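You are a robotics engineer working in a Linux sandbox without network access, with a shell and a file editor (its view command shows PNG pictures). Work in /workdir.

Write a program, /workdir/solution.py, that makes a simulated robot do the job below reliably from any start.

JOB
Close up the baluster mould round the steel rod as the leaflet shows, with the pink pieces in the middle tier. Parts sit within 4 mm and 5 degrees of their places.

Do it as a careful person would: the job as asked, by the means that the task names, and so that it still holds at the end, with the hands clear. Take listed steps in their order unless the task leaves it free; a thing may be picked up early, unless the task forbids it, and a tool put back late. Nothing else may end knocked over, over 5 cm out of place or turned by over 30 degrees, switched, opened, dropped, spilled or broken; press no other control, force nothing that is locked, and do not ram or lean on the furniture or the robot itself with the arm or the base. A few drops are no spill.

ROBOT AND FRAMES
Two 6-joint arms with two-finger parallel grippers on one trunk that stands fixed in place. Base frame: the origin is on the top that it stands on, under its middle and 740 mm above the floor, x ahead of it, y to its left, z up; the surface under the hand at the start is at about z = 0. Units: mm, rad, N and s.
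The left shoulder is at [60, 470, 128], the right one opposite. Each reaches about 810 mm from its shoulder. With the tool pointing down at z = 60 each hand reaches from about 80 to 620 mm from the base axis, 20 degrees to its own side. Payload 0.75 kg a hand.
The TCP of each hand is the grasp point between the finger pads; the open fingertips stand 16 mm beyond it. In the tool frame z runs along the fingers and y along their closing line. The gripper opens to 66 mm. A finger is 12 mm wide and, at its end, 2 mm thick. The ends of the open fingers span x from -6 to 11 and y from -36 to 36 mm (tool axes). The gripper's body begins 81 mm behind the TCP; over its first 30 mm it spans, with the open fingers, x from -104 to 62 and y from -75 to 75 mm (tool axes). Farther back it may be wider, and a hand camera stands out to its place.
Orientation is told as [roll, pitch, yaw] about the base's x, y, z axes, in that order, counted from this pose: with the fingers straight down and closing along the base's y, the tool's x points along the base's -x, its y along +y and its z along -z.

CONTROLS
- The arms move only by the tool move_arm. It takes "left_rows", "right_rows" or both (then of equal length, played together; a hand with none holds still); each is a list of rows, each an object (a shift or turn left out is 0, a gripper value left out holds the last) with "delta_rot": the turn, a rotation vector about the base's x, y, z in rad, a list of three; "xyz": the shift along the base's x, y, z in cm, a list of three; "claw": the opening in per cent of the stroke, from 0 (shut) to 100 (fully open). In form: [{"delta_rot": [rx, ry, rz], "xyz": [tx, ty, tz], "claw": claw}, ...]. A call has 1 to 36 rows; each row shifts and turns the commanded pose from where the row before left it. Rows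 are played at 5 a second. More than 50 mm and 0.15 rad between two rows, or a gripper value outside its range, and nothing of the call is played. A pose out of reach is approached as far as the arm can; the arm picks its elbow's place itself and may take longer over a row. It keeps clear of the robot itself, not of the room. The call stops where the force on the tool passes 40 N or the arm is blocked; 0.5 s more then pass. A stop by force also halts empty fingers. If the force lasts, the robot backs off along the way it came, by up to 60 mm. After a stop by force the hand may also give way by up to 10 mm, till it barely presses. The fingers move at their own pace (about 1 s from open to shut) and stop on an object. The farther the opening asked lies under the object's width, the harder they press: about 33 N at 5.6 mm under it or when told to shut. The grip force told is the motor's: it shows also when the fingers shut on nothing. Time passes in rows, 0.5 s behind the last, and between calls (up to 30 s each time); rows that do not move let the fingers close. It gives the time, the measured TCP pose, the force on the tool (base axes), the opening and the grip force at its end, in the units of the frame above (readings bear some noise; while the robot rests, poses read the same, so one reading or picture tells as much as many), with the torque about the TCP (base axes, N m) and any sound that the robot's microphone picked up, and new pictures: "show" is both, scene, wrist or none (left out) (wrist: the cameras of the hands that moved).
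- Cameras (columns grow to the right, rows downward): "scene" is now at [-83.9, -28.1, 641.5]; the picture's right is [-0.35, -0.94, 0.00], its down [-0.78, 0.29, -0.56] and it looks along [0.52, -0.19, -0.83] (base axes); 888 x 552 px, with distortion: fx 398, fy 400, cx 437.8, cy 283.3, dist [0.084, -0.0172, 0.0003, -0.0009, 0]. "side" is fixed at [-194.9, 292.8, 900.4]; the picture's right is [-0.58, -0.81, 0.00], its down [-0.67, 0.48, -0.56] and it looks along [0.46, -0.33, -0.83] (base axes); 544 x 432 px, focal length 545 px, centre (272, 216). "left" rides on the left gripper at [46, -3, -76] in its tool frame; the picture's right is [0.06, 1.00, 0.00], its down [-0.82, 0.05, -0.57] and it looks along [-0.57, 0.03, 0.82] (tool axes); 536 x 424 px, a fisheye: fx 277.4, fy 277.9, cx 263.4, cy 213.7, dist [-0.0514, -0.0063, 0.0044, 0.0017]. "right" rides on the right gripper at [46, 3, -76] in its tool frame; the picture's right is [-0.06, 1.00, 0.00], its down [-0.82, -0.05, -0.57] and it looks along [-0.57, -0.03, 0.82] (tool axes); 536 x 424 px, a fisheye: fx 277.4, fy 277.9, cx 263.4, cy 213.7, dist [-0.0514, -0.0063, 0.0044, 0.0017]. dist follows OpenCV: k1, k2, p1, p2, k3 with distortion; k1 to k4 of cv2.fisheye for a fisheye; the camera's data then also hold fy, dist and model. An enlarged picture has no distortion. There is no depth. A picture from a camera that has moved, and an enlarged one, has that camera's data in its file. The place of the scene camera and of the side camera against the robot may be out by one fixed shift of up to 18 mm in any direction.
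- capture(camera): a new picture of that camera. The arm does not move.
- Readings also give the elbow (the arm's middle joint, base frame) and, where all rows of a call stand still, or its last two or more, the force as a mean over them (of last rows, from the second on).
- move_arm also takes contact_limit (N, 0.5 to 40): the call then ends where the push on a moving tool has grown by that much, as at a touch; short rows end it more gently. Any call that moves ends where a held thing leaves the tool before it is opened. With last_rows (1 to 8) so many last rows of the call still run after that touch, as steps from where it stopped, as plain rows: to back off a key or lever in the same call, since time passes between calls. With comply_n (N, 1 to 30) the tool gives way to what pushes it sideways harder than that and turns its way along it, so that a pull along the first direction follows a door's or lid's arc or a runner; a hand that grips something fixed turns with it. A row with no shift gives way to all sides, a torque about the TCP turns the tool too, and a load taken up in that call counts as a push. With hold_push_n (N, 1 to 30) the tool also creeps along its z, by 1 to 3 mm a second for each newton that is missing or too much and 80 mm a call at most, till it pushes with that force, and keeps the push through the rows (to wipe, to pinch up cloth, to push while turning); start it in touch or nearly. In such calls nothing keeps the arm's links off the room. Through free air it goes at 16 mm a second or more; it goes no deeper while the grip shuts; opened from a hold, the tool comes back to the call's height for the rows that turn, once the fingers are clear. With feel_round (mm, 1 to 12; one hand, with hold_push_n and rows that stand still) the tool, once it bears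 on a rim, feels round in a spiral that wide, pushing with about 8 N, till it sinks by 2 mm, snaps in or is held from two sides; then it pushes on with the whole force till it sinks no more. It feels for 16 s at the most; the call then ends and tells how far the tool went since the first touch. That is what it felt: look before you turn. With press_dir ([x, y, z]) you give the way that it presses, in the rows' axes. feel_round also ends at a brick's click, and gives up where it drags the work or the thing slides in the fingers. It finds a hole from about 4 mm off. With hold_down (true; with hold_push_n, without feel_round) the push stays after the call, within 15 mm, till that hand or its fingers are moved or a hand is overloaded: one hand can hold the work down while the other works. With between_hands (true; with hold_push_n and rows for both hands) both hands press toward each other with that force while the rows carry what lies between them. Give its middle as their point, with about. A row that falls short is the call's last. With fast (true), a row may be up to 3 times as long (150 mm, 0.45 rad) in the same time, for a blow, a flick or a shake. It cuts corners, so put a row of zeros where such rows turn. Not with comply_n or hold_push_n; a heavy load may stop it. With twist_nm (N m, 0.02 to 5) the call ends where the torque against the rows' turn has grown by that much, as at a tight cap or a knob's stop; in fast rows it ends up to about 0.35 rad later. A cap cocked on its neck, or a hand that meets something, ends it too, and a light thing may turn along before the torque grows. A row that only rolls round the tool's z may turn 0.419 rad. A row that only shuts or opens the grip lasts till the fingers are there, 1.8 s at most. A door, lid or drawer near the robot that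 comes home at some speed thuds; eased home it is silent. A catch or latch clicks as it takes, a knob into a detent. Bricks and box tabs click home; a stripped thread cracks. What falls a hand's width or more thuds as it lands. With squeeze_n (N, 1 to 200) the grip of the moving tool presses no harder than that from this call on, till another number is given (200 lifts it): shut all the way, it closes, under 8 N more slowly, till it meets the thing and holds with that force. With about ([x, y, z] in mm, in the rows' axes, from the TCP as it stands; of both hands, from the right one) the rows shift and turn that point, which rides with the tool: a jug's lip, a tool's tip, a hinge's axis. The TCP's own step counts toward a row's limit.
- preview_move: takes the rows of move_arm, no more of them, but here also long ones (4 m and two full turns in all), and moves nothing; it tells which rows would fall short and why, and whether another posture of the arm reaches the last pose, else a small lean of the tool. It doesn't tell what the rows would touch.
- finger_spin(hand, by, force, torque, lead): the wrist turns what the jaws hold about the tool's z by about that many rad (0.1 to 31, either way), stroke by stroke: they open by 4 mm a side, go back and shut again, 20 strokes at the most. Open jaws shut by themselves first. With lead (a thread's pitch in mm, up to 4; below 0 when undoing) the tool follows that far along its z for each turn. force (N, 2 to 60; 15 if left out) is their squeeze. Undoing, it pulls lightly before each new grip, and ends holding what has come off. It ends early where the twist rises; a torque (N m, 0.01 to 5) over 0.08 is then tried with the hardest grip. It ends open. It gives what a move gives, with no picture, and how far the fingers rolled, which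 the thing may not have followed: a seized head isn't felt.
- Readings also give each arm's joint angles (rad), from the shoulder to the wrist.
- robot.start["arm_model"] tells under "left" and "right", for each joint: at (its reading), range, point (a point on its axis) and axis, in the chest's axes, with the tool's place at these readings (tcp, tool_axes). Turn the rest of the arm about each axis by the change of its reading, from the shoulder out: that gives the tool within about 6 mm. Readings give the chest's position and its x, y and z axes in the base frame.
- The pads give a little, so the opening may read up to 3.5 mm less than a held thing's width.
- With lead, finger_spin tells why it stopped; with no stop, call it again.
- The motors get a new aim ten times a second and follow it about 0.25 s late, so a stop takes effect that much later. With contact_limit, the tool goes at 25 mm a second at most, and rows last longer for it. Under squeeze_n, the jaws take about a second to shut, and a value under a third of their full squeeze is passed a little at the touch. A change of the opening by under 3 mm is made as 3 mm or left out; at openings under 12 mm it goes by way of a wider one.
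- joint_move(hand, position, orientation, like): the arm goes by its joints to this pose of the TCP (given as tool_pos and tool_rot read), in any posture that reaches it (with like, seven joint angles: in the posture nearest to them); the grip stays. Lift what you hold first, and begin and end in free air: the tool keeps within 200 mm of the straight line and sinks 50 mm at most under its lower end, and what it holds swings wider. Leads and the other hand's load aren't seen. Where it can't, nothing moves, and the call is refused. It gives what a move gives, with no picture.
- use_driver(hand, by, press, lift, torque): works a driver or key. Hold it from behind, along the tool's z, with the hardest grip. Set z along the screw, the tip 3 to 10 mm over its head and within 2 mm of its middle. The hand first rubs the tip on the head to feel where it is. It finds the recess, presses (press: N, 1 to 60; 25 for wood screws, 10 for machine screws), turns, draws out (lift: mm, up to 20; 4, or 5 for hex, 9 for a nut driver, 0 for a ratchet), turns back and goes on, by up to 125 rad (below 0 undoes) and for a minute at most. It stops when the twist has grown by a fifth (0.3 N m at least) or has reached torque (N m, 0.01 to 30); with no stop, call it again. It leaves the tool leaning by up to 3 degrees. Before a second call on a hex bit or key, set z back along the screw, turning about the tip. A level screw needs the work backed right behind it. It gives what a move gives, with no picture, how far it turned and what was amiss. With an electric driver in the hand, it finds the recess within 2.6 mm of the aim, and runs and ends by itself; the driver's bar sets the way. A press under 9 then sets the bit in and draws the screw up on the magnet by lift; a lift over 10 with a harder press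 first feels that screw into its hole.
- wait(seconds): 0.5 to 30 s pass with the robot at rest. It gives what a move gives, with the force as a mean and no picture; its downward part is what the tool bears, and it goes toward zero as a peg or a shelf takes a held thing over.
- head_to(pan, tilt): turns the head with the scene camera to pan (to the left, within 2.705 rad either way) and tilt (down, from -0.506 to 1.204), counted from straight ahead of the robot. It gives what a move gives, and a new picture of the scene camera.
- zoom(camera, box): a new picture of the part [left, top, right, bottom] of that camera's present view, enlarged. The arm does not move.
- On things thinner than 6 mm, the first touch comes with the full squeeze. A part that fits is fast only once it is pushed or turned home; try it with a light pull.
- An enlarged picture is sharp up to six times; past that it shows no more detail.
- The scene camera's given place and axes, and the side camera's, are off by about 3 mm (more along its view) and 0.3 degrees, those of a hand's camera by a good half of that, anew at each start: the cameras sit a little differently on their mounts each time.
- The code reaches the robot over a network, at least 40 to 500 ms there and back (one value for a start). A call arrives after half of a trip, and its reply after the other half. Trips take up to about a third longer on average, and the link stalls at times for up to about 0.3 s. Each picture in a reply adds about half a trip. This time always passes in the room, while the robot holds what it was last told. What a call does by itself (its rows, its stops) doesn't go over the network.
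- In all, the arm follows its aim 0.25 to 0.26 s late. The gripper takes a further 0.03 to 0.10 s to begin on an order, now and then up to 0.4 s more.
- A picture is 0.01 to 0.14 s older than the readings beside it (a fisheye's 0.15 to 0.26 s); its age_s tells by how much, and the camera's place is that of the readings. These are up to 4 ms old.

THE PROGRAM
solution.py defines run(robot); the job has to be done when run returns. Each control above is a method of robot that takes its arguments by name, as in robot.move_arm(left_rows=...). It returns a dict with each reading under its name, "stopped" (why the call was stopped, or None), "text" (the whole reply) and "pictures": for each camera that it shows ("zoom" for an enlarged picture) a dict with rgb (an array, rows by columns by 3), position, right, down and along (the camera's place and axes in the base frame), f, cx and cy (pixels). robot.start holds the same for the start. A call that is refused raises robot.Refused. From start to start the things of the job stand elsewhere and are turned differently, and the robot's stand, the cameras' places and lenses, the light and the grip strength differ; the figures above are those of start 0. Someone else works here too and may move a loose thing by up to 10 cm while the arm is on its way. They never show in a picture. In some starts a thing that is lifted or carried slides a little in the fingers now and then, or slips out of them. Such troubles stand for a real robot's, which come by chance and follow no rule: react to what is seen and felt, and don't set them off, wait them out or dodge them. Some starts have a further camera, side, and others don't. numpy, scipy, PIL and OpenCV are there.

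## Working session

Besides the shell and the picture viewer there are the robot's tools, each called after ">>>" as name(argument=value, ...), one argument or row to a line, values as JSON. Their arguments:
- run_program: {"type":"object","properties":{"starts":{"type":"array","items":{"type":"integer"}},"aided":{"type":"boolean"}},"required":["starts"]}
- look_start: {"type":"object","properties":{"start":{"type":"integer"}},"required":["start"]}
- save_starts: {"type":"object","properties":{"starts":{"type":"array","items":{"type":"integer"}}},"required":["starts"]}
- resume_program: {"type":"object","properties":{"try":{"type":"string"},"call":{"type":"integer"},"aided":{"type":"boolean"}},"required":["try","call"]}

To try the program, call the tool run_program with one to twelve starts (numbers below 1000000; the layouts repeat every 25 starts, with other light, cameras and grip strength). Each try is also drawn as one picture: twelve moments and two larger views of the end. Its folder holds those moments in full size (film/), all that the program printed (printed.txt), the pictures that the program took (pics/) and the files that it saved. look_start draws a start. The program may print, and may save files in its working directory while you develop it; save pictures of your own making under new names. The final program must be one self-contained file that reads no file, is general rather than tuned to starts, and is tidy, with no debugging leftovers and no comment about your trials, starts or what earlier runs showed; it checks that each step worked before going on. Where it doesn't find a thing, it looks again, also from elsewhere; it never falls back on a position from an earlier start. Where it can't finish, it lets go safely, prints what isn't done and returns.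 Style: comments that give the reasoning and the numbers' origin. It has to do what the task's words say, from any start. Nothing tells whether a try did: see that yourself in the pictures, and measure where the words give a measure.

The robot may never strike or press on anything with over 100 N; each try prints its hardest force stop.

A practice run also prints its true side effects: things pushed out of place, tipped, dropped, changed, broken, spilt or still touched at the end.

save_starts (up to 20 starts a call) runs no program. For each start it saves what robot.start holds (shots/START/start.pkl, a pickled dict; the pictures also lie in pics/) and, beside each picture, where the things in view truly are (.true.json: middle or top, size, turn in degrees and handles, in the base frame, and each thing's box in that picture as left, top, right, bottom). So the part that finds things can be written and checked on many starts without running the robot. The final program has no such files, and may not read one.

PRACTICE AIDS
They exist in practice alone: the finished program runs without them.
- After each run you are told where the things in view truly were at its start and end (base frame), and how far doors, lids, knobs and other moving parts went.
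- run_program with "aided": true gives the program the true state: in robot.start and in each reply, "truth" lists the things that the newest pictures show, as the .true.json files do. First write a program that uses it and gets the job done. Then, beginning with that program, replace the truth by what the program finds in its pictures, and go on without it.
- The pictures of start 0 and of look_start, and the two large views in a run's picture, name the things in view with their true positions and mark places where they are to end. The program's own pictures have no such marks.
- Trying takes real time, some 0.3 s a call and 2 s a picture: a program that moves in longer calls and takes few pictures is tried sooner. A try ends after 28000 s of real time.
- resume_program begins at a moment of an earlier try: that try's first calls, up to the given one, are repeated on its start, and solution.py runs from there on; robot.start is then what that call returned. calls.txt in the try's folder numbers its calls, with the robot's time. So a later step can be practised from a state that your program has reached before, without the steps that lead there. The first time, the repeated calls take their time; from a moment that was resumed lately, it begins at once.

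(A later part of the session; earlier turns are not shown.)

```bash
cd /workdir; cat dev/a_base.py dev/b_shapes.py
```

```text
import copy
from collections import namedtuple
from contextlib import suppress
from functools import cache

import cv2
import numpy as np
from scipy.spatial.transform import Rotation

UP = np.array([0.0, 0.0, 1.0])
STILL = np.eye(4)


# ----------------------------------------------------------------------------- poses
def rot(vector):
    return Rotation.from_rotvec(np.asarray(vector, float)).as_matrix()


def rotvec(matrix):
    return Rotation.from_matrix(matrix).as_rotvec()


def pose(position=(0, 0, 0), rotation=None):
    T = np.eye(4)
    T[:3, 3] = position
    if rotation is not None:
        T[:3, :3] = rotation
    return T


def flat(x, y, z, yaw):
    return pose((x, y, z), rot(UP * yaw))


def inv(T):
    return pose(-T[:3, :3].T @ T[:3, 3], T[:3, :3].T)


def apply(T, points):
    return np.asarray(points, float) @ T[:3, :3].T + T[:3, 3]


def shifted(T, shift):
    return pose(T[:3, 3] + shift, T[:3, :3])


def nudged(T, step, about):
    """T shifted by step[:3] and turned by step[3:] round the point `about`, in the outer frame."""
    R = rot(step[3:])
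    return pose(about + R @ (T[:3, 3] - about) + step[:3], R @ T[:3, :3])


def between(A, B):
    """The shift and the turn that take pose A to pose B."""
    return np.r_[B[:3, 3] - A[:3, 3], rotvec(B[:3, :3] @ A[:3, :3].T)]


def blend(A, B, share):
    return nudged(A, between(A, B) * share, A[:3, 3])


def yaw_of(T):
    return np.arctan2(T[1, 0], T[0, 0])


def tilt_of(T):
    return np.degrees(np.arccos(np.clip(T[2, 2], -1, 1)))


def wrap(angle, period=2 * np.pi):
    return (angle + period / 2) % period - period / 2


def norm(vector):
    return float(np.linalg.norm(vector))


def first(pair):
    return pair[0]


# ----------------------------------------------------------------------------- shapes
def ring(radius, z, start=0.0, end=2 * np.pi):
    angle = np.linspace(start, end, 40)
    return np.c_[radius * np.cos(angle), radius * np.sin(angle), np.full(40, z)]


def outline(corners, z):
    """The sides of a closed polygon at height z."""
    points = [(x, y, z) for x, y in corners]
    return list(zip(points, points[1:] + points[:1]))


def oblong(a, b):
    return [(a, b), (-a, b), (-a, -b), (a, -b)]


def prism(corners, low, high):
    return outline(corners, low) + outline(corners, high) + [((x, y, low), (x, y, high)) for x, y in corners]


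def in_box(P, a, b, low, high):
    return (abs(P[..., 0]) < a) & (abs(P[..., 1]) < b) & (P[..., 2] > low) & (P[..., 2] < high)


def radius_of(P):
    return np.hypot(P[..., 0], P[..., 1])


def lattice(low, high, pitch):
    axes = [np.linspace(a, b, int((b - a) / pitch) + 2) for a, b in zip(low, high)]
    return np.stack(np.meshgrid(*axes), -1).reshape(-1, 3)


def box_points(low, high, pitch):
    grid = lattice(low, high, pitch)
    return grid[np.any((grid == low) | (grid == high), 1)]


class Shape:
    """A part as the cameras see it: points on its sharp edges and a test for what is solid.

    `cones` lists round walls as (r_low, z_low, r_high, z_high): their outline depends on the view.
    """

    def __init__(self, colour, lines, solid, cones=(), pitch=2.5, boxes=None):
        self.colour, self.solid, self.cones = colour, solid, cones
        points, tangents = [], []
        for line in lines:
            line = np.asarray(line, float)
            steps = np.diff(line, axis=0)
            run = np.r_[0, np.cumsum(np.linalg.norm(steps, axis=1))]
            count = max(1, int(run[-1] / pitch))
            at = (np.arange(count) + 0.5) * run[-1] / count
            points.append(np.stack([np.interp(at, run, line[:, k]) for k in range(3)], 1))
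            tangents.append(steps[np.searchsorted(run, at) - 1])
        self.points = np.concatenate(points)
        self.tangents = np.concatenate(tangents)
        self.tangents /= np.linalg.norm(self.tangents, axis=1, keepdims=True)
        self.low, self.high = self.points.min(0), self.points.max(0)
        self.middle = (self.low + self.high) / 2
        self.reach = np.linalg.norm(self.points - self.middle, axis=1).max()
        grid = lattice(self.low + 0.5, self.high - 0.5, 3.5)
        self.filling = grid[solid(grid)]
        self.boxes = boxes or [(self.low, self.high)]

    def edges(self, eye):
        """Edge points and their directions for a camera at `eye`, all in the part's frame."""
        points, tangents = [self.points], [self.tangents]
        for r0, z0, r1, z1 in self.cones:
            # A ray grazes a cone where the wall's normal is square to it.
            grazing = (r0 + (r1 - r0) / (z1 - z0) * (eye[2] - z0)) / max(radius_of(eye), 1e-6)
            if abs(grazing) < 1:
                for side in (1, -1):
                    angle = np.arctan2(eye[1], eye[0]) + side * np.arccos(grazing)
                    out = np.array([np.cos(angle), np.sin(angle), 0])
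                    low, run = out * r0 + UP * z0, out * (r1 - r0) + UP * (z1 - z0)
                    share = np.arange(1, norm(run), 2.0) / norm(run)
                    points.append(low + share[:, None] * run)
                    tangents.append(np.tile(run / norm(run), (len(share), 1)))
        return np.concatenate(points), np.concatenate(tangents)


def half_shape(colour, waist, a=50.03, b=43.87, sa=46.04, sb=39.86, h=8, H=50, ch=1.5, mouth=25.82, lip=4):
    """Half a tier. Origin: the cavity's axis at the foot; the parting face is y = 0, the back at +y."""
    def cavity(z):
        return mouth + (waist - mouth) * np.sin(np.pi * np.clip((z - lip) / (H - 2 * lip), 0, 1))

    def open_outline(x, y, z):
        return [((x, 0, z), (x, y, z)), ((x, y, z), (-x, y, z)), ((-x, y, z), (-x, 0, z))]

    lines = []
    for face, edge, shoulder in ((0, ch, h), (H, H - ch, H - h)):
        lines += open_outline(sa - ch, sb - ch, face) + open_outline(sa, sb, edge)
        lines += open_outline(sa, sb, shoulder) + open_outline(a, b, shoulder) + [ring(mouth, face, 0, np.pi)]
        for s in (1, -1):
            lines += [((s * mouth, 0, face), (s * (sa - ch), 0, face)), ((s * sa, 0, shoulder), (s * a, 0, shoulder))]
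            lines += [((s * sa, y, edge), (s * sa, y, shoulder)) for y in (0, sb)]
    z = np.linspace(lip, H - lip, 23)
    for s in (1, -1):
        lines += [((s * a, y, h), (s * a, y, H - h)) for y in (0, b)] + [np.c_[s * cavity(z), 0 * z, z]]

    def solid(P):
        inset = np.clip(abs(P[..., 2] - H / 2) - (H / 2 - ch), 0, None)
        block = in_box(P, a, b, h, H - h) | in_box(P, sa - inset, sb - inset, 0, H)
        return block & (P[..., 1] > 0) & (radius_of(P) > cavity(P[..., 2]))

    return Shape(colour, lines, solid)


def lugged_outline(a, b, L, w):
    side = [(a, -b), (a, -w), (L, -w), (L, w), (a, w), (a, b)]
    return side + [(-x, -y) for x, y in side]


def lugged_boxes(a, b, L, w, H):
    return [((-a, -b, 0), (a, b, H)), ((-L, -w, 0), (L, w, H))]


def frame_shape(a=56.74, b=50.75, L=81.75, w=10.8, H=14.4, pa=46.97, pb=40.93):
    def solid(P):
        return (in_box(P, a, b, 0, H) | in_box(P, L, w, 0, H)) & ~in_box(P, pa, pb, -1, H + 1)

    lines = prism(lugged_outline(a, b, L, w), 0, H) + prism(oblong(pa, pb), 0, H)
    return Shape("blue", lines, solid, boxes=lugged_boxes(a, b, L, w, H))


def plate_shape(a=56.75, b=50.74, L=81.8, w=10.85, H=19.43, hole=15.85, recess=8.7):
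    def solid(P):
        body = (in_box(P, a, b, 0, H) | in_box(P, L, w, 0, H)) & (radius_of(P) > hole)
        return body & ~in_box(P, 47, 41, -1, recess)

    lines = prism(lugged_outline(a, b, L, w), 0, H) + [ring(hole, H), ring(hole, recess)]
    return Shape("green", lines, solid, boxes=lugged_boxes(a, b, L, w, H))


def base_shape(a=65.77, b=59.78, low=8.2, H=36.8, pa=47.02, pb=40.93, floor=30, hole=4.4):
    def solid(P):
        return in_box(P, a, b, 0, H) & ~in_box(P, pa, pb, floor, H + 1)

    lines = prism(oblong(a, b), low, H) + prism(oblong(pa, pb), floor, H) + [ring(hole, floor)]
    return Shape("yellow", lines, solid, boxes=[((-a, -b, 0), (a, b, H)), ((-a - 20, -b - 20, 0), (a + 20, b + 20, low))])


def spout_shape(top=26, H=38, foot=23, neck=10, inner=22.9, bore=12.3, ledge=12.1, plug=15):
    def solid(P):
        r, z = radius_of(P), P[..., 2]
        outer = np.where(z > neck, foot + (top - foot) * (z - neck) / (H - neck), plug)
        return (z > 0) & (z < H) & (r < outer) & (r > np.where(z > ledge, outer - (top - inner), bore))

    lines = [ring(top, H), ring(inner, H), ring(foot, neck), ring(bore, ledge), ring(plug, 0)]
    return Shape("orange", lines, solid, cones=[(foot, neck, top, H)], pitch=2)


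def rod_shape(r=4, H=190):
    def solid(P):
        return (radius_of(P) < r - 0.1) & (P[..., 2] > 0) & (P[..., 2] < H)

    return Shape("steel", [ring(r, 0), ring(r, H)], solid, cones=[(r, 0, r, H)], pitch=1)


def holder_shape(a=29.75, H=35.7):
    return Shape("brown", prism(oblong(a, a), 0, H), lambda P: in_box(P, a, a, 0, H))


def leaflet_shape(a=210, H=297):
    """An A3 sheet. Origin: the middle of its foot; it stands leaning back."""
    return Shape("paper", prism(oblong(a, 1), 0, H), lambda P: in_box(P, a, 1, 0, H), boxes=[((-a, -1, 0), (a, 80, H))])


class Hand:
    """The gripper as a solid in the tool frame, measured on pictures of it. The tips are at z = 16."""

    middle, reach = np.array([0.0, 0.0, -100.0]), 150.0
    RAIL = ((-24, -75, -100), (24, 75, -74))
    WRIST = ((-30, -32, -230), (30, 32, -100))
    CAMERA = ((24, -14, -94), (62, 14, -72))
    MOUNT = ((-110, -24, -137), (-55, 24, -86))
    BRACKET = ((-55, -12, -125), (-24, 12, -98))

    def __init__(self, opening, boxes=(RAIL, WRIST, CAMERA, MOUNT, BRACKET)):
        self.opening, self.boxes = opening, boxes

    def finger(self, back):
        """Half width, inner and outer face of a finger, `back` mm behind its tip."""
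        half = self.opening / 2
        return np.minimum(5.5 + 0.34 * back, 29), half + 0.1 * back, half + 2 + np.minimum(0.45 * back, 24)

    def solid(self, P):
        back = 16 - P[..., 2]
        width, inner, outer = self.finger(back)
        across = abs(P[..., 1])
        hit = (back > -1) & (back < 92) & (abs(P[..., 0]) < width + 1) & (across > inner - 1) & (across < outer + 1)
        for low, high in self.boxes:
            hit |= np.all((P > low) & (P < high), -1)
        return hit

    def finger_points(self):
        back = np.arange(0, 92, 7.0)
        width, inner, outer = self.finger(back)
        rib = 5.5 + 0.1 * back  # the outer side is only a rib
        return np.concatenate([np.c_[a * x, s * y, 16 - back]
                               for a in (-1, 0, 1) for s in (-1, 1) for x, y in ((width, inner), (rib, outer))])

    def body_points(self):
        return np.concatenate([box_points(low, high, 16) for low, high in self.boxes])


class Forearm:
    """What the forearm hides: a bar along z, from the wrist to the elbow."""

    middle, reach = np.array([0.0, 0.0, 140.0]), 180.0

    @staticmethod
    def solid(P):
        return radius_of(P) < 36


WHITE, PINK = half_shape("white", 17), half_shape("pink", 34)
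FRAME, PLATE, BASE, SPOUT = frame_shape(), plate_shape(), base_shape(), spout_shape()
ROD, HOLDER, LEAFLET = rod_shape(), holder_shape(), leaflet_shape()
```

```bash
cd /workdir; cat dev/c_vision.py
```

```text
# ----------------------------------------------------------------------------- pictures
# Hue (degrees), saturation and value of each paint, in a picture scaled so that the table is grey at 1.
PAINTS = {
    "white": ((-60, 300), (0, 0.13), (1.35, 9)),
    "paper": ((-60, 300), (0, 0.13), (1.5, 9)),
    "pink": ((-14, 11), (0.17, 0.6), (0.7, 9)),
    "orange": ((8, 29), (0.63, 1), (0.4, 9)),
    "brown": ((13, 31), (0.33, 0.63), (0.4, 1.5)),
    "yellow": ((32, 58), (0.3, 1), (0.6, 9)),
    "green": ((100, 160), (0.14, 1), (0.3, 9)),
    "blue": ((198, 238), (0.18, 1), (0.3, 9)),
    "steel": ((-60, 300), (0, 0.3), (0.55, 9)),
}


def table_grey(rgb):
    """The table fills most of a wide picture, so the middle of the dull pixels gives the camera's cast."""
    hsv = cv2.cvtColor(np.ascontiguousarray(rgb[..., :3]), cv2.COLOR_RGB2HSV)
    return np.median(rgb[(hsv[..., 1] < 70) & (hsv[..., 2] > 58) & (hsv[..., 2] < 150)][:, :3], 0)


class View:
    """One picture and its camera. `frame` moves the camera's told place into the frame worked in."""

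    def __init__(self, picture, frame=np.eye(4), grey=(96, 88, 84)):
        axes = np.stack([picture[k] for k in ("right", "down", "along")], 1)
        self.T = frame @ pose(picture["position"], Rotation.from_matrix(axes).as_matrix())
        self.focal = np.array([picture["f"], picture.get("fy", picture["f"])])
        self.centre = np.array([picture["cx"], picture["cy"]]) - 0.5  # pixel centres count from 0
        self.dist = np.asarray(picture.get("dist", np.zeros(5)), float)
        self.fisheye = picture.get("model") == "fisheye"
        self.rgb = np.ascontiguousarray(picture["rgb"][..., :3])
        self.size = np.array(self.rgb.shape[1::-1])
        self.smooth = cv2.GaussianBlur(self.rgb.astype(np.float32), (0, 0), 0.8)
        self.hsv = cv2.cvtColor(self.smooth / np.float32(grey), cv2.COLOR_RGB2HSV)
        self.hsv[..., 0] = (self.hsv[..., 0] + 60) % 360 - 60
        self.gaps = {}

    @property
    def eye(self):
        return self.T[:3, 3]

    def moved(self, move):
        view = copy.copy(self)
        view.T = move @ self.T
        return view

    def paint(self, colour):
        low, high = np.array(PAINTS[colour], float).T
        return cv2.inRange(self.hsv, low, high) > 0

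    def edge_gaps(self, colour):
        """For each of 8 directions, every pixel's distance from the nearest such edge that borders this paint."""
        if colour not in self.gaps:
            dx, dy = (cv2.Sobel(self.smooth, cv2.CV_32F, *d) for d in ((1, 0), (0, 1)))
            channel = (dx * dx + dy * dy).argmax(-1)[..., None]
            dx, dy = (np.take_along_axis(d, channel, -1)[..., 0] for d in (dx, dy))
            edges = cv2.Canny(dx.astype(np.int16), dy.astype(np.int16), 12, 24, L2gradient=True) > 0
            painted = cv2.morphologyEx(self.paint(colour).astype(np.uint8), cv2.MORPH_OPEN, np.ones((2, 2)))
            edges &= cv2.dilate(painted, np.ones((9, 9))) > 0
            angle = np.arctan2(dy, dx)
            kinds = [edges & (abs(wrap(angle - k * np.pi / 8, np.pi)) < 0.35) for k in range(8)]
            self.gaps[colour] = np.stack([cv2.distanceTransform((~e).astype(np.uint8), cv2.DIST_L2, 3) for e in kinds])
        return self.gaps[colour]

    def project(self, points):
        q = (points - self.eye) @ self.T[:3, :3]
        k = self.dist
        if self.fisheye:
            r = np.maximum(radius_of(q), 1e-9)
            t = np.arctan2(r, q[..., 2])
            s = np.minimum(t * t, 2.0)
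            xy = q[..., :2] * (t * (1 + s * (k[0] + s * (k[1] + s * (k[2] + s * k[3])))) / r)[..., None]
        else:
            xy = q[..., :2] / np.maximum(q[..., 2:], 1.0)
            x, y = xy[..., 0], xy[..., 1]
            s = np.minimum(x * x + y * y, 3.0)
            skew = np.stack([2 * k[2] * x * y + k[3] * (s + 2 * x * x), 2 * k[3] * x * y + k[2] * (s + 2 * y * y)], -1)
            xy = xy * (1 + s * (k[0] + s * (k[1] + s * k[4])))[..., None] + skew
        return xy * self.focal + self.centre

    def shows(self, pixels, margin=4):
        inside = np.all((pixels > margin) & (pixels < self.size - 1 - margin), -1)
        if self.fisheye:  # the lens draws a circle as wide as the picture
            inside &= np.linalg.norm(pixels - self.centre, axis=-1) < self.size[0] / 2 - margin
        return inside

    def rays(self, pixels):
        K = np.array([[self.focal[0], 0, self.centre[0]], [0, self.focal[1], self.centre[1]], [0, 0, 1]])
        undo = cv2.fisheye.undistortPoints if self.fisheye else cv2.undistortPoints
        xy = undo(np.asarray(pixels, float).reshape(-1, 1, 2), K, self.dist)[:, 0]
        return np.c_[xy, np.ones(len(xy))] @ self.T[:3, :3].T

    def on_level(self, pixels, z):
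        rays = self.rays(pixels)
        return self.eye + rays * (z - self.eye[2]) / np.minimum(rays[:, 2:], -1e-3)

    def scale(self, point):
        """Pixels a millimetre at this point."""
        return self.focal[0] / norm(point - self.eye)


def sample(image, pixels):
    grid = pixels.reshape(len(pixels), -1, 2).astype(np.float32)
    values = cv2.remap(image, grid[..., 0], grid[..., 1], cv2.INTER_LINEAR, borderMode=cv2.BORDER_REPLICATE)
    return values.reshape(pixels.shape[:-1] + image.shape[2:])


RAY_STEPS = np.r_[0.6, 1.2, 2, 3, np.arange(4.5, 30, 1.5), np.arange(30, 130, 3.0), np.arange(130, 250, 6.0),
                  np.arange(250, 560, 20.0)]


def unhidden(points, eye, bodies):
    """Which points no body, given as (shape, pose), hides from the eye."""
    length = np.linalg.norm(eye - points, axis=1, keepdims=True)
    rays = (eye - points) / length
    free = np.ones(len(points), bool)
    for shape, T in bodies:
        # Only the steps inside a ball round the body are tested.
        toward = apply(T, shape.middle) - points
        nearest = np.sum(toward * rays, 1, keepdims=True)
        chord = (shape.reach + 1) ** 2 - np.sum(toward ** 2, 1, keepdims=True) + nearest ** 2
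        ray, step = np.nonzero(((RAY_STEPS - nearest) ** 2 < chord) & (RAY_STEPS < 0.85 * length) & free[:, None])
        free[ray[shape.solid(apply(inv(T), points[ray] + rays[ray] * RAY_STEPS[step, None]))]] = False
    return free


class Edges:
    """The edges of a part that one view can see, with how they move in the picture when the part does."""

    def __init__(self, view, shape, T, others, about):
        points, tangents = shape.edges(apply(inv(T), view.eye))
        world = apply(T, points)
        keep = view.shows(view.project(world))
        keep[keep] = unhidden(world[keep], view.eye, [(shape, T)] + list(others))
        world, tangents = world[keep], tangents[keep] @ T[:3, :3].T
        along = view.project(world + 0.5 * tangents) - view.project(world - 0.5 * tangents)
        length = np.linalg.norm(along, axis=1)
        clear = length > 0.25 * view.scale(about)  # an edge seen end on tells nothing
        self.view, self.local, world = view, points[keep][clear], world[clear]
        self.pixels = view.project(world)
        self.along = along[clear] / length[clear, None]
        self.normal = self.along @ np.array([[0.0, 1.0], [-1.0, 0.0]])
        shift = np.stack([view.project(world + 0.5 * e) - view.project(world - 0.5 * e) for e in np.eye(3)], -1)
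        self.motion = np.concatenate([shift, np.cross((world - about)[:, None], shift)], -1)
        self.across = np.einsum("nk,nkj->nj", self.normal, self.motion)

    def peaks(self, span):
        """Colour steps within `span` pixels across each edge point: their offsets, and weights from 0 to 1."""
        offsets = np.arange(-span - 2, span + 3, dtype=float)
        grid = (self.pixels[:, None, None] + offsets[:, None, None] * self.normal[:, None, None]
                + np.array([-3, -1.5, 0, 1.5, 3])[:, None] * self.along[:, None, None])
        profile = sample(self.view.smooth, grid).mean(2)
        slope = np.linalg.norm(profile[:, 2:] - profile[:, :-2], axis=-1)
        before, here, after = slope[:, :-2], slope[:, 1:-1], slope[:, 2:]
        top = (here > before) & (here >= after)
        fine = 0.5 * (before - after) / np.minimum(before - 2 * here + after, -1e-6)
        # Grain and the table's streaks give steps of up to about 6 grey levels.
        return offsets[2:-2] + np.where(top, fine, 0), np.where(top, here ** 4 / (here ** 4 + 8.0 ** 4), 0)


class Fit:
    """A part's pose, the share of its visible edges that the picture bears out, and their number."""

    def __init__(self, T, support=0.0, count=0):
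        self.T, self.support, self.count = T, support, count

    def good(self, least=0.62):
        """A right fit has 0.7 to 0.9 of its edges borne out; the rest are too faint to see."""
        return self.support >= least and self.count >= 20


def spread(shift, turn_degrees):
    """How far a guess may be off along and about x, y, z (one sigma)."""
    return np.maximum(np.r_[np.broadcast_to(shift, 3), np.radians(np.broadcast_to(turn_degrees, 3))], 1e-5)


def refine(sights, about, sigma, drift=0.0, widths=(3.0, 2.0, 1.4, 1.0)):
    """Pull edges onto the nearest colour steps, by up to two rigid moves round the point `about`.

    A sight is (view, shape, pose, what may hide it, signs). The signs say how each move shifts that shape against
    that camera: +1 for the move of the part itself, -1 for the move of the hand that carries the camera.
    `sigma` holds the moves softly to zero, or to -`drift`. Returns the moves and a Fit for each sight.
    """
    moves = [np.eye(4)] * (len(sigma) // 6)
    fits = [Fit(sight[2]) for sight in sights]
    for width in widths:
        seen = []
        for fit, (view, shape, T, others, signs) in zip(fits, sights):
            for move, sign in zip(moves, signs):
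                T = {1: move, 0: np.eye(4), -1: inv(move)}[sign] @ T
            edges = Edges(view, shape, T, others, about)
            fit.support, fit.count = 0.0, len(edges.pixels)
            if fit.count:
                seen.append((fit, np.kron(signs, edges.across), *edges.peaks(int(3 * width) + 1)))
        step = np.zeros(len(sigma))
        for _ in range(8):
            stiffness, pull = np.diag(sigma ** -2.0), -(drift + step) / sigma ** 2
            for fit, J, offsets, strength in seen:
                miss = offsets - (J @ step)[:, None]
                likely = strength * np.exp(-0.5 * (miss / width) ** 2)
                best = np.arange(len(J)), likely.argmax(1)
                weighted = J.T * likely[best] / 1.5 ** 2  # points on one edge share their error: 1.5 pixels each
                stiffness, pull = stiffness + weighted @ J, pull + weighted @ miss[best]
                fit.support = float(likely[best].mean())
            step += np.linalg.solve(stiffness, pull)
        moves = [nudged(move, part, about) for move, part in zip(moves, step.reshape(-1, 6))]
        drift = drift + step
    return moves, fits


def polish(view, shape, T, sigma, others=(), drift=0.0, widths=(3.0, 2.0, 1.4, 1.0)):
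    """`refine` for one part in one picture."""
    (move,), (fit,) = refine([(view, shape, T, others, (1,))], apply(T, shape.middle), sigma, drift, widths)
    fit.T = move @ T
    return fit


def search(view, shape, guess, sigma, others=(), pivot=None):
    """Fits of the part round a rough guess, best first: an annealed swarm of poses on the edge maps, then `refine`.

    The guess's turn is uncertain about `pivot`, which for a hand's camera is the hand and not the part.
    """
    about = apply(guess, shape.middle)
    edges = Edges(view, shape, guess, others, about)
    if len(edges.pixels) < 12:
        return [Fit(guess)]
    rng = np.random.default_rng(len(edges.pixels))
    some = rng.permutation(len(edges.pixels))[:160]
    pixels, motion = edges.pixels[some], edges.motion[some].reshape(-1, 6)
    kind = np.round(np.arctan2(edges.normal[some, 1], edges.normal[some, 0]) * 8 / np.pi).astype(int) % 8
    gaps = view.edge_gaps(shape.colour)
    root = np.diag(sigma)
    if pivot is not None:
        root[:3, 3:] = np.cross(root[3:, 3:].T, about - pivot).T
    # Stir the swarm by equal amounts in the picture, whichever way the pose changes.
    stiffness = root.T @ motion.T @ motion @ root / len(pixels)

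    def merit(swarm, width):
        at = pixels + (swarm @ root.T @ motion.T).reshape(len(swarm), -1, 2)
        u, v = np.moveaxis(np.clip(np.round(at), 0, view.size - 1).astype(int), -1, 0)
        return (1 / (1 + (gaps[kind, v, u] / width) ** 2)).mean(1) - 0.004 * (swarm ** 2).sum(1)

    swarm = rng.normal(size=(4000, 6)) * 1.2
    swarm[0] = 0
    widths = np.geomspace(np.clip(0.3 * np.sqrt(np.trace(stiffness)), 3, 14), 1.8, 9)
    score = merit(swarm, widths[0])
    tribes = []
    while len(tribes) < 6 and score.max() > -9:
        tribes.append(swarm[score.argmax()])
        apart = swarm - tribes[-1]
        score[np.einsum("ni,ij,nj->n", apart, stiffness, apart) < (1.5 * widths[0]) ** 2] = -10
    found = []
    for leader in tribes:
        kin = leader[None]
        for width in widths:
            stir = np.linalg.cholesky(np.linalg.inv(stiffness / (0.55 * width) ** 2 + 4 * np.eye(6)))
            kin = np.r_[kin, kin[rng.integers(len(kin), size=300)] + rng.normal(size=(300, 6)) @ stir.T]
            score = merit(kin, width)
            kin = kin[np.argsort(-score)[:10]]
        found.append((score.max(), kin[0]))
    found.sort(key=lambda f: -f[0])
    loose = np.sqrt((root ** 2).sum(1))
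    fits = [polish(view, shape, nudged(guess, root @ step, about), loose, others, root @ step, (4, 3, 2, 1.4, 1))
            for step in [np.zeros(6)] + [step for _, step in found[:3]]]
    return sorted(fits, key=lambda fit: -fit.support)


def silhouette(pixels, size):
    """The patch that these closely set pixels cover."""
    patch = np.zeros(size[::-1], np.uint8)
    patch[tuple(pixels[np.all((pixels >= 0) & (pixels < size), 1)].T[::-1])] = 1
    return cv2.morphologyEx(patch, cv2.MORPH_CLOSE, np.ones((5, 5)))


def sightings(view, shape, stances, within, known=()):
    """Rough poses of a part in a wide picture, best first: its silhouette is slid over its paint.

    `stances` are the poses tried, all round the origin; `within` tells which places on the table count.
    What the `known` bodies cover is left out.
    """
    rim = 300
    mask = view.paint(shape.colour)
    if shape.colour == "white":  # in an arm's shadow white is no brighter than the lit table, so compare it nearby
        value = view.hsv[..., 2]
        mask = (view.hsv[..., 1] < 0.13) & (value > 1.35 / 80 * cv2.medianBlur(np.uint8(value * 80), 81).clip(55))
    if shape.colour == "paper":  # fill in the drawings
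        mask = cv2.morphologyEx(mask.astype(np.uint8), cv2.MORPH_CLOSE, np.ones((1, 45)))
    mask = np.pad(mask.astype(np.float32), rim, constant_values=0.4)  # what can't be seen speaks neither way
    for other, T in known:
        pixels = np.round(view.project(apply(T, other.filling))).astype(int) + rim
        mask[silhouette(pixels, view.size + 2 * rim) > 0] = 0.25
    level = apply(stances[0], shape.middle)[2]
    cell = int(np.clip(0.7 * shape.reach, 24, 60))
    found = []
    for u in range(0, view.size[0], cell):
        for v in range(0, view.size[1], cell):
            centre = view.on_level([u + cell / 2, v + cell / 2], level)[0]
            if (mask[rim + v:rim + v + cell, rim + u:rim + u + cell] > 0.5).mean() < 0.08 or not within(centre, 100):
                continue
            for stance in stances:
                middle = apply(stance, shape.middle)
                T = shifted(stance, (centre - middle) * [1, 1, 0])
                pixels = np.round(view.project(apply(T, shape.filling))).astype(int)
                low, high = pixels.min(0) - 6, pixels.max(0) + 7
                slide = int(0.75 * cell)
                window = mask[max(rim + low[1] - slide, 0):rim + high[1] + slide,
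                              max(rim + low[0] - slide, 0):rim + high[0] + slide]
                if window.shape != tuple(high - low + 2 * slide)[::-1]:
                    continue
                inside = silhouette(pixels - low, high - low)
                around = cv2.dilate(inside, np.ones((9, 9))) - inside
                weights = inside / inside.sum() - 0.8 * around / around.sum()  # a neighbour may fill a bit of the rim
                score = cv2.matchTemplate(window, weights.astype(np.float32), cv2.TM_CCORR)
                _, best, _, at = cv2.minMaxLoc(score)
                middle = apply(T, shape.middle)
                there = view.on_level(view.project(middle) + at - slide, middle[2])[0]
                if best > 0.3 and within(there, 0):
                    found.append((best, shifted(T, there - middle)))
    return sorted(found, key=lambda f: -f[0])


class Head:
    """The scene camera. `frame` takes out the error of its told place, once the base has been seen."""

    def __init__(self, robot):
        self.robot, self.frame = robot, np.eye(4)
        self.picture = self.first = robot.start["pictures"]["scene"]
        self.home = self.angles = tuple(robot.start["head pan, tilt"])
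        self.grey = table_grey(self.picture["rgb"])

    @property
    def last(self):
        return View(self.picture, self.frame, self.grey)

    def wide(self, angles):
        """A new picture with the head at this pan and tilt."""
        if angles == self.angles:
            reply = self.robot.capture(camera="scene")
        else:
            reply = self.robot.head_to(pan=float(angles[0]), tilt=float(angles[1]))
        self.picture, self.angles = reply["pictures"]["scene"], angles
        return self.last

    def settle(self, frame):
        """Take the present view, with this correction, as the usual one."""
        self.frame, self.first, self.home = frame, self.picture, self.angles

    def face(self, part):
        """Have a part in view, if possible with the head as it was when `frame` was measured."""
        view, angles = View(self.first, self.frame), self.home
        if view.shows(view.project(apply(part.T, part.shape.points))).mean() < 0.8:
            toward = part.middle - view.eye
            angles = (np.arctan2(toward[1], toward[0]), min(np.arctan2(-toward[2], radius_of(toward)), 1.2))
        if angles != self.angles:
            self.wide(angles)

    def close(self, *bodies):
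        """An enlarged picture round some parts: six times, which is still sharp, or as much as holds them."""
        view = self.last
        pixels = view.project(np.concatenate([apply(T, shape.points) for shape, T in bodies]))
        low, high = pixels.min(0) - 14, pixels.max(0) + 14
        size = np.round(view.size * np.clip(((high - low) / view.size).max(), 1 / 6, 1))
        corner = np.round(np.clip((low + high - size) / 2, 0, view.size - size))
        reply = self.robot.zoom(camera="scene", box=[int(v) for v in np.r_[corner, corner + size]])
        return View(reply["pictures"]["zoom"], self.frame, self.grey)
```

```bash
cd /workdir; cat dev/d_kin.py dev/e_arm.py
```

```text
# ----------------------------------------------------------------------------- arms
FINGERS_DOWN = np.diag([-1.0, 1.0, -1.0])


class Chain:
    """An arm's kinematics: waist, shoulder, elbow and a wrist whose three axes meet. Sizes from robot.start.

    All angles are zero with the arm straight up; the wrist is kept bent the way it is at the start.
    """

    def __init__(self, start, side):
        model = start["arm_model"][side]
        chest = pose(start["chest position"], np.array(start["chest axes"]).T)
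        live = np.linalg.norm(model["axis"], axis=1) > 0.5  # the third of the seven joints is a dummy
        _, self.shoulder, elbow, _, wrist, _ = apply(chest, np.array(model["point"])[live])
        tool = chest @ pose(model["tcp"], Rotation.from_matrix(np.array(model["tool_axes"]).T).as_matrix())
        self.upper, self.fore, self.hand = norm(elbow - self.shoulder), norm(wrist - elbow), norm(tool[:3, 3] - wrist)
        zero = (self.inverse(tool) - np.array(model["at"])[live]) * [0, 1, 1, 0, 1, 0]
        self.limits = np.array(model["range"])[live] + zero[:, None]

    def links(self, q):
        """The elbow's and the wrist's places."""
        out = np.array([np.cos(q[0]), np.sin(q[0]), 0])
        elbow = self.shoulder + self.upper * (out * np.sin(q[1]) + UP * np.cos(q[1]))
        return elbow, elbow + self.fore * (out * np.sin(q[1] + q[2]) + UP * np.cos(q[1] + q[2]))

    def forward(self, q):
        R = (Rotation.from_euler("ZY", (q[0], q[1] + q[2])) * Rotation.from_euler("ZYZ", q[3:])).as_matrix()
        return pose(self.links(q)[1] + self.hand * R[:, 2], R)

    def inverse(self, T, near=np.zeros(6)):
        """Joint angles for a pose, within half a turn of `near`. Too far a pose gives the stretched arm."""
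        to_wrist = T[:3, 3] - self.hand * T[:3, 2] - self.shoulder
        cosine = (to_wrist @ to_wrist - self.upper ** 2 - self.fore ** 2) / (2 * self.upper * self.fore)
        bend = np.arccos(np.clip(cosine, -1, 1))
        lean = (np.arctan2(radius_of(to_wrist), to_wrist[2])
                - np.arctan2(self.fore * np.sin(bend), self.upper + self.fore * np.cos(bend)))
        heading = np.arctan2(to_wrist[1], to_wrist[0])
        W = Rotation.from_euler("ZY", (heading, lean + bend)).as_matrix().T @ T[:3, :3]
        wrist = np.arctan2(W[1, 2], W[0, 2]), np.arccos(np.clip(W[2, 2], -1, 1)), np.arctan2(W[2, 1], -W[2, 0])
        return near + wrap(np.r_[heading, lean, bend, wrist] - near)

    def swaying(self, q, point):
        """Joint steps that shift a point of the tool frame by 1 mm along x and y, with little turn or lift.

        Shoulder and elbow are left out: their friction swallows small steps.
        """
        nimble = np.eye(6)[[0, 3, 4, 5]]
        here, *there = (self.forward(q + 1e-4 * step) @ pose(point) for step in [0, *nimble])
        motion = np.array([between(here, T) for T in there]).T / 1e-4 * np.array([1, 1, 0.15, 20, 20, 60])[:, None]
        return np.linalg.pinv(motion)[:, :2].T @ nimble

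    def slack(self, q):
        """How far (rad) a posture is from a joint's stop, a straight elbow or wrist, or the wrist over the waist.

        Near the last three, small steps of the tool take large steps of the joints.
        """
        over_waist = radius_of(self.links(q)[1] - self.shoulder) / 200 - 0.4
        stops = min((q - self.limits[:, 0]).min(), (self.limits[:, 1] - q).min())
        return min(stops, q[2] - 0.25, q[4] - 0.15, over_waist)


class Setback(Exception):
    """Something went wrong that a fresh look and another try may mend."""


def claw(gap):
    return float(np.clip(gap / 0.66, 0, 100))


def rows_through(poses):
    steps = [between(a, b) for a, b in zip(poses, poses[1:])]
    return [{"xyz": (step[:3] / 10).tolist(), "delta_rot": step[3:].tolist()} for step in steps]


def sag(q):
    """What shoulder and elbow must be led by (rad) to bear the arm's weight; a fit to commands and readings."""
    upper, fore = np.sin(q[1]), np.sin(q[1] + q[2])
    return np.array([0, -14 * upper - 9 * fore, -8 * fore, 0, 0, 0]) * 1e-3


class Friction:
    """How far each joint trails its command beyond its sag: `middle` plus or minus `half`, by the way it last slid.

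    Both drift with posture and load, so a small Kalman filter per joint follows them.
    """

    HALF = np.array([2.5, 15, 6, 1.5, 2, 1]) * 1e-3  # rad, from slow steps to and fro
    NOISE = np.array([1.5, 2, 2.2, 3, 2.5, 3.5]) * 1e-3

    def __init__(self):
        self.state = np.c_[np.zeros(6), self.HALF]
        self.doubt = np.array([np.diag([0.008, 0.35 * h]) ** 2 for h in self.HALF])

    def lead(self, way):
        return self.state[:, 0] + way * self.state[:, 1]

    def unsettle(self, middle, half=0.0):
        self.doubt[:, 0, 0] += np.square(middle)
        self.doubt[:, 1, 1] += np.square(half * self.HALF)

    def learn(self, way, lag, travel):
        self.unsettle(0.0008 + 0.02 * np.minimum(travel, 0.3), 0.04 + 0.5 * np.minimum(travel, 0.3))
        for j in np.flatnonzero(way):
            h = np.array([1.0, way[j]])
            gain = self.doubt[j] @ h / (h @ self.doubt[j] @ h + self.NOISE[j] ** 2)
            self.state[j] += gain * np.clip(lag[j] - h @ self.state[j], -0.025, 0.025)  # more is an obstacle
            self.doubt[j] -= np.outer(gain, h @ self.doubt[j])
        self.state[:, 1] = np.clip(self.state[:, 1], 0.2 * self.HALF, 2.2 * self.HALF)


class Arm:
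    """One arm. `read` is the tool's pose by the motors, `true` the same corrected by the last pictures."""

    def __init__(self, robot, side):
        self.robot, self.side = robot, side
        self.chain = Chain(robot.start, side)
        self.friction = Friction()
        self.load = None  # the part in the fingers
        self.held, self.width = np.eye(4), 0  # its pose in the tool frame, and the opening when it was gripped
        self.error = np.zeros(6)
        self.note(robot.start)
        self.command = self.chain.forward(self.q + sag(self.q))
        self.grey = table_grey(robot.start["pictures"][side]["rgb"])

    def note(self, reply):
        turn = Rotation.from_euler("xyz", reply[self.side + "_tool_rot"]).as_matrix()
        self.read = pose(reply[self.side + "_tool_pos"], turn @ FINGERS_DOWN)
        self.q = self.chain.inverse(self.read)
        self.opening = reply[self.side + "_opening"]
        self.reply = reply

    @property
    def true(self):
        return self.corrected(self.read)

    def corrected(self, read):
        return nudged(read, self.error, read[:3, 3])

    def to_read(self, true):
        return nudged(true, -self.error, true[:3, 3])

    def is_at(self, true):
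        self.error = between(self.read, true)

    def play(self, commands, gap=None):
        """Send the commanded joint angles as rows; a step too long for one row is split."""
        poses = [self.command]
        for goal in map(self.chain.forward, commands):
            last, step = poses[-1], between(poses[-1], goal)
            count = int(max(norm(step[:3]) / 48, norm(step[3:]) / 0.145)) + 1
            poses += [blend(last, goal, (k + 1) / count) for k in range(count)]
        for at in range(0, len(poses) - 1, 36):
            rows = rows_through(poses[at:at + 37])
            if gap is not None:
                rows[0]["claw"] = claw(gap)
            self.send(rows, poses[at + len(rows)])

    def can_follow(self, postures):
        """Ask the robot, which also knows where the arm would meet its own body."""
        legs = zip([self.q] + postures, postures)
        path = np.concatenate([np.linspace(a, b, 36 // len(postures) + 1)[1:] for a, b in legs])
        rows = rows_through([self.command] + [self.chain.forward(q) for q in path])
        try:
            return "fall short" not in self.robot.preview_move(**{self.side + "_rows": rows})["text"]
        except self.robot.Refused:  # over two full turns in all
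            return False

    def send(self, rows, command, **options):
        """One call, whose rows end at `command`. A stop, a row out of reach or a lost part ends what was planned."""
        reply = self.robot.move_arm(**{self.side + "_rows": rows}, **options)
        self.note(reply)
        self.command = command
        short = "out of reach" in reply["text"]
        if reply["stopped"] or short:  # the robot then counts on from where the arm is
            self.command = self.read if reply["stopped"] else self.chain.forward(self.led(self.q, 0))
        if self.load:
            self.load.T = self.true @ self.held
            if self.opening < 0.7 * self.width:
                self.load = None
                raise Setback("it left the fingers")
        if reply["stopped"] or short:
            raise Setback(reply["stopped"] or f"the {self.side} arm can't reach there")
        return reply

    def led(self, q, way):
        return q + sag(q) + self.friction.lead(way)

    def follow(self, path, gap=None, learn=True):
        """Go through the joint angles of `path`, leading each joint by its sag and friction."""
        began, last, way, commands = self.q, self.q, np.zeros(6), []
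        for q in path:
            moving = abs(q - last) > 0.0005
            way = np.where(moving, np.sign(q - last), way)
            last = np.where(moving, q, last)
            commands.append(self.led(q, way))
        peak = commands[-1]
        # A joint left at the edge of its friction band creeps on; nearer the middle it stays put.
        self.play(commands + [peak, peak, self.led(path[-1], 0.3 * way)], gap)
        if learn:
            self.friction.learn(way, peak - sag(self.q) - self.q, abs(self.q - began))

    def joints(self, true, near=np.zeros(6)):
        return self.chain.inverse(self.to_read(true), near)

    def line(self, true, pace):
        """Joint angles along the straight way to a pose, `pace` mm a row."""
        start, path = self.true, [self.q]
        step = between(start, true)
        count = int(max(norm(step[:3]), 250 * norm(step[3:])) / pace) + 1
        for k in range(count):
            path.append(self.joints(blend(start, true, (k + 1) / count), path[-1]))
        if min(map(self.chain.slack, path[1:])) < min(self.chain.slack(self.q), 0) - 0.02:
            raise Setback(f"the {self.side} arm can't reach there")
        return path[1:]

    def sweep(self, postures, gap=None):
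        """Go by the joints through `postures`: 28 mm or 0.13 rad a row, with a pause that keeps each corner."""
        path = [self.q]
        for q in postures:
            step = between(self.chain.forward(path[-1]), self.chain.forward(q))
            count = int(max(norm(step[:3]) / 28, abs(q - path[-1]).max() / 0.13, abs(q - path[-1])[0] / 0.07)) + 1
            path += list(np.linspace(path[-1], q, count + 1)[1:]) + [q]
        self.follow(path[1:], gap)
        if abs(self.q - postures[-1]).max() > 0.15:
            raise Setback(f"the {self.side} arm fell short of its goal")

    def miss(self, true, point=(0, 0, 16)):
        """How far a point of the tool frame (mm) and the tool's turn (degrees) are from a pose."""
        return norm(apply(true, point) - apply(self.true, point)), np.degrees(norm(between(self.true, true)[3:]))

    def move(self, true, within=2.0, pace=20, point=(0, 0, 16), tries=3):
        """Go straight to a pose, and correct till the readings have `point` that near its goal."""
        for _ in range(tries):
            self.follow(self.line(true, pace))
            shift, turn = self.miss(true, point)
            if shift > 25:  # friction leaves 15 mm at the most
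                raise Setback(f"something holds the {self.side} arm back")
            if shift < within and turn < 0.3 + 0.3 * within:
                return

    def wriggle(self, true, sway, point):
        """Go to a pose while `point` circles twice, up to `sway` mm wide. A circle takes 1.6 s, which the arm follows."""
        share = np.arange(1, 19) / 18
        angle = 4.5 * np.pi * share
        circle = sway * np.minimum(1, 5 * np.minimum(share, 1 - share)) * np.array([np.cos(angle), np.sin(angle)])
        path = self.q + np.minimum(1, 1.8 * share)[:, None] * (self.joints(true, self.q) - self.q)
        self.follow(path + circle.T @ self.chain.swaying(self.q, point), learn=False)

    def relax(self):
        """Take the spring out of the joints, so that the hand doesn't jump when it lets go."""
        self.play([self.led(self.q, 0)] * 2)

    def grip(self, gap):
        self.send([{"claw": claw(gap)}, {}], self.command)

    def bodies(self, hand=None, opening=None):
        """The hand at this pose and its forearm, as things that hide others."""
        if hand is None:
            hand, opening = self.true, self.opening
        elbow, wrist = self.chain.links(self.joints(hand))
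        turn = Rotation.align_vectors([elbow - wrist], [UP])[0].as_matrix()
        return [(Hand(opening), hand), (Forearm, pose(wrist, turn))]

    def view(self, picture):
        return View(picture, self.true @ inv(self.read), self.grey)

    def look(self):
        return self.view(self.send([{}], self.command, show="wrist")["pictures"][self.side])
```

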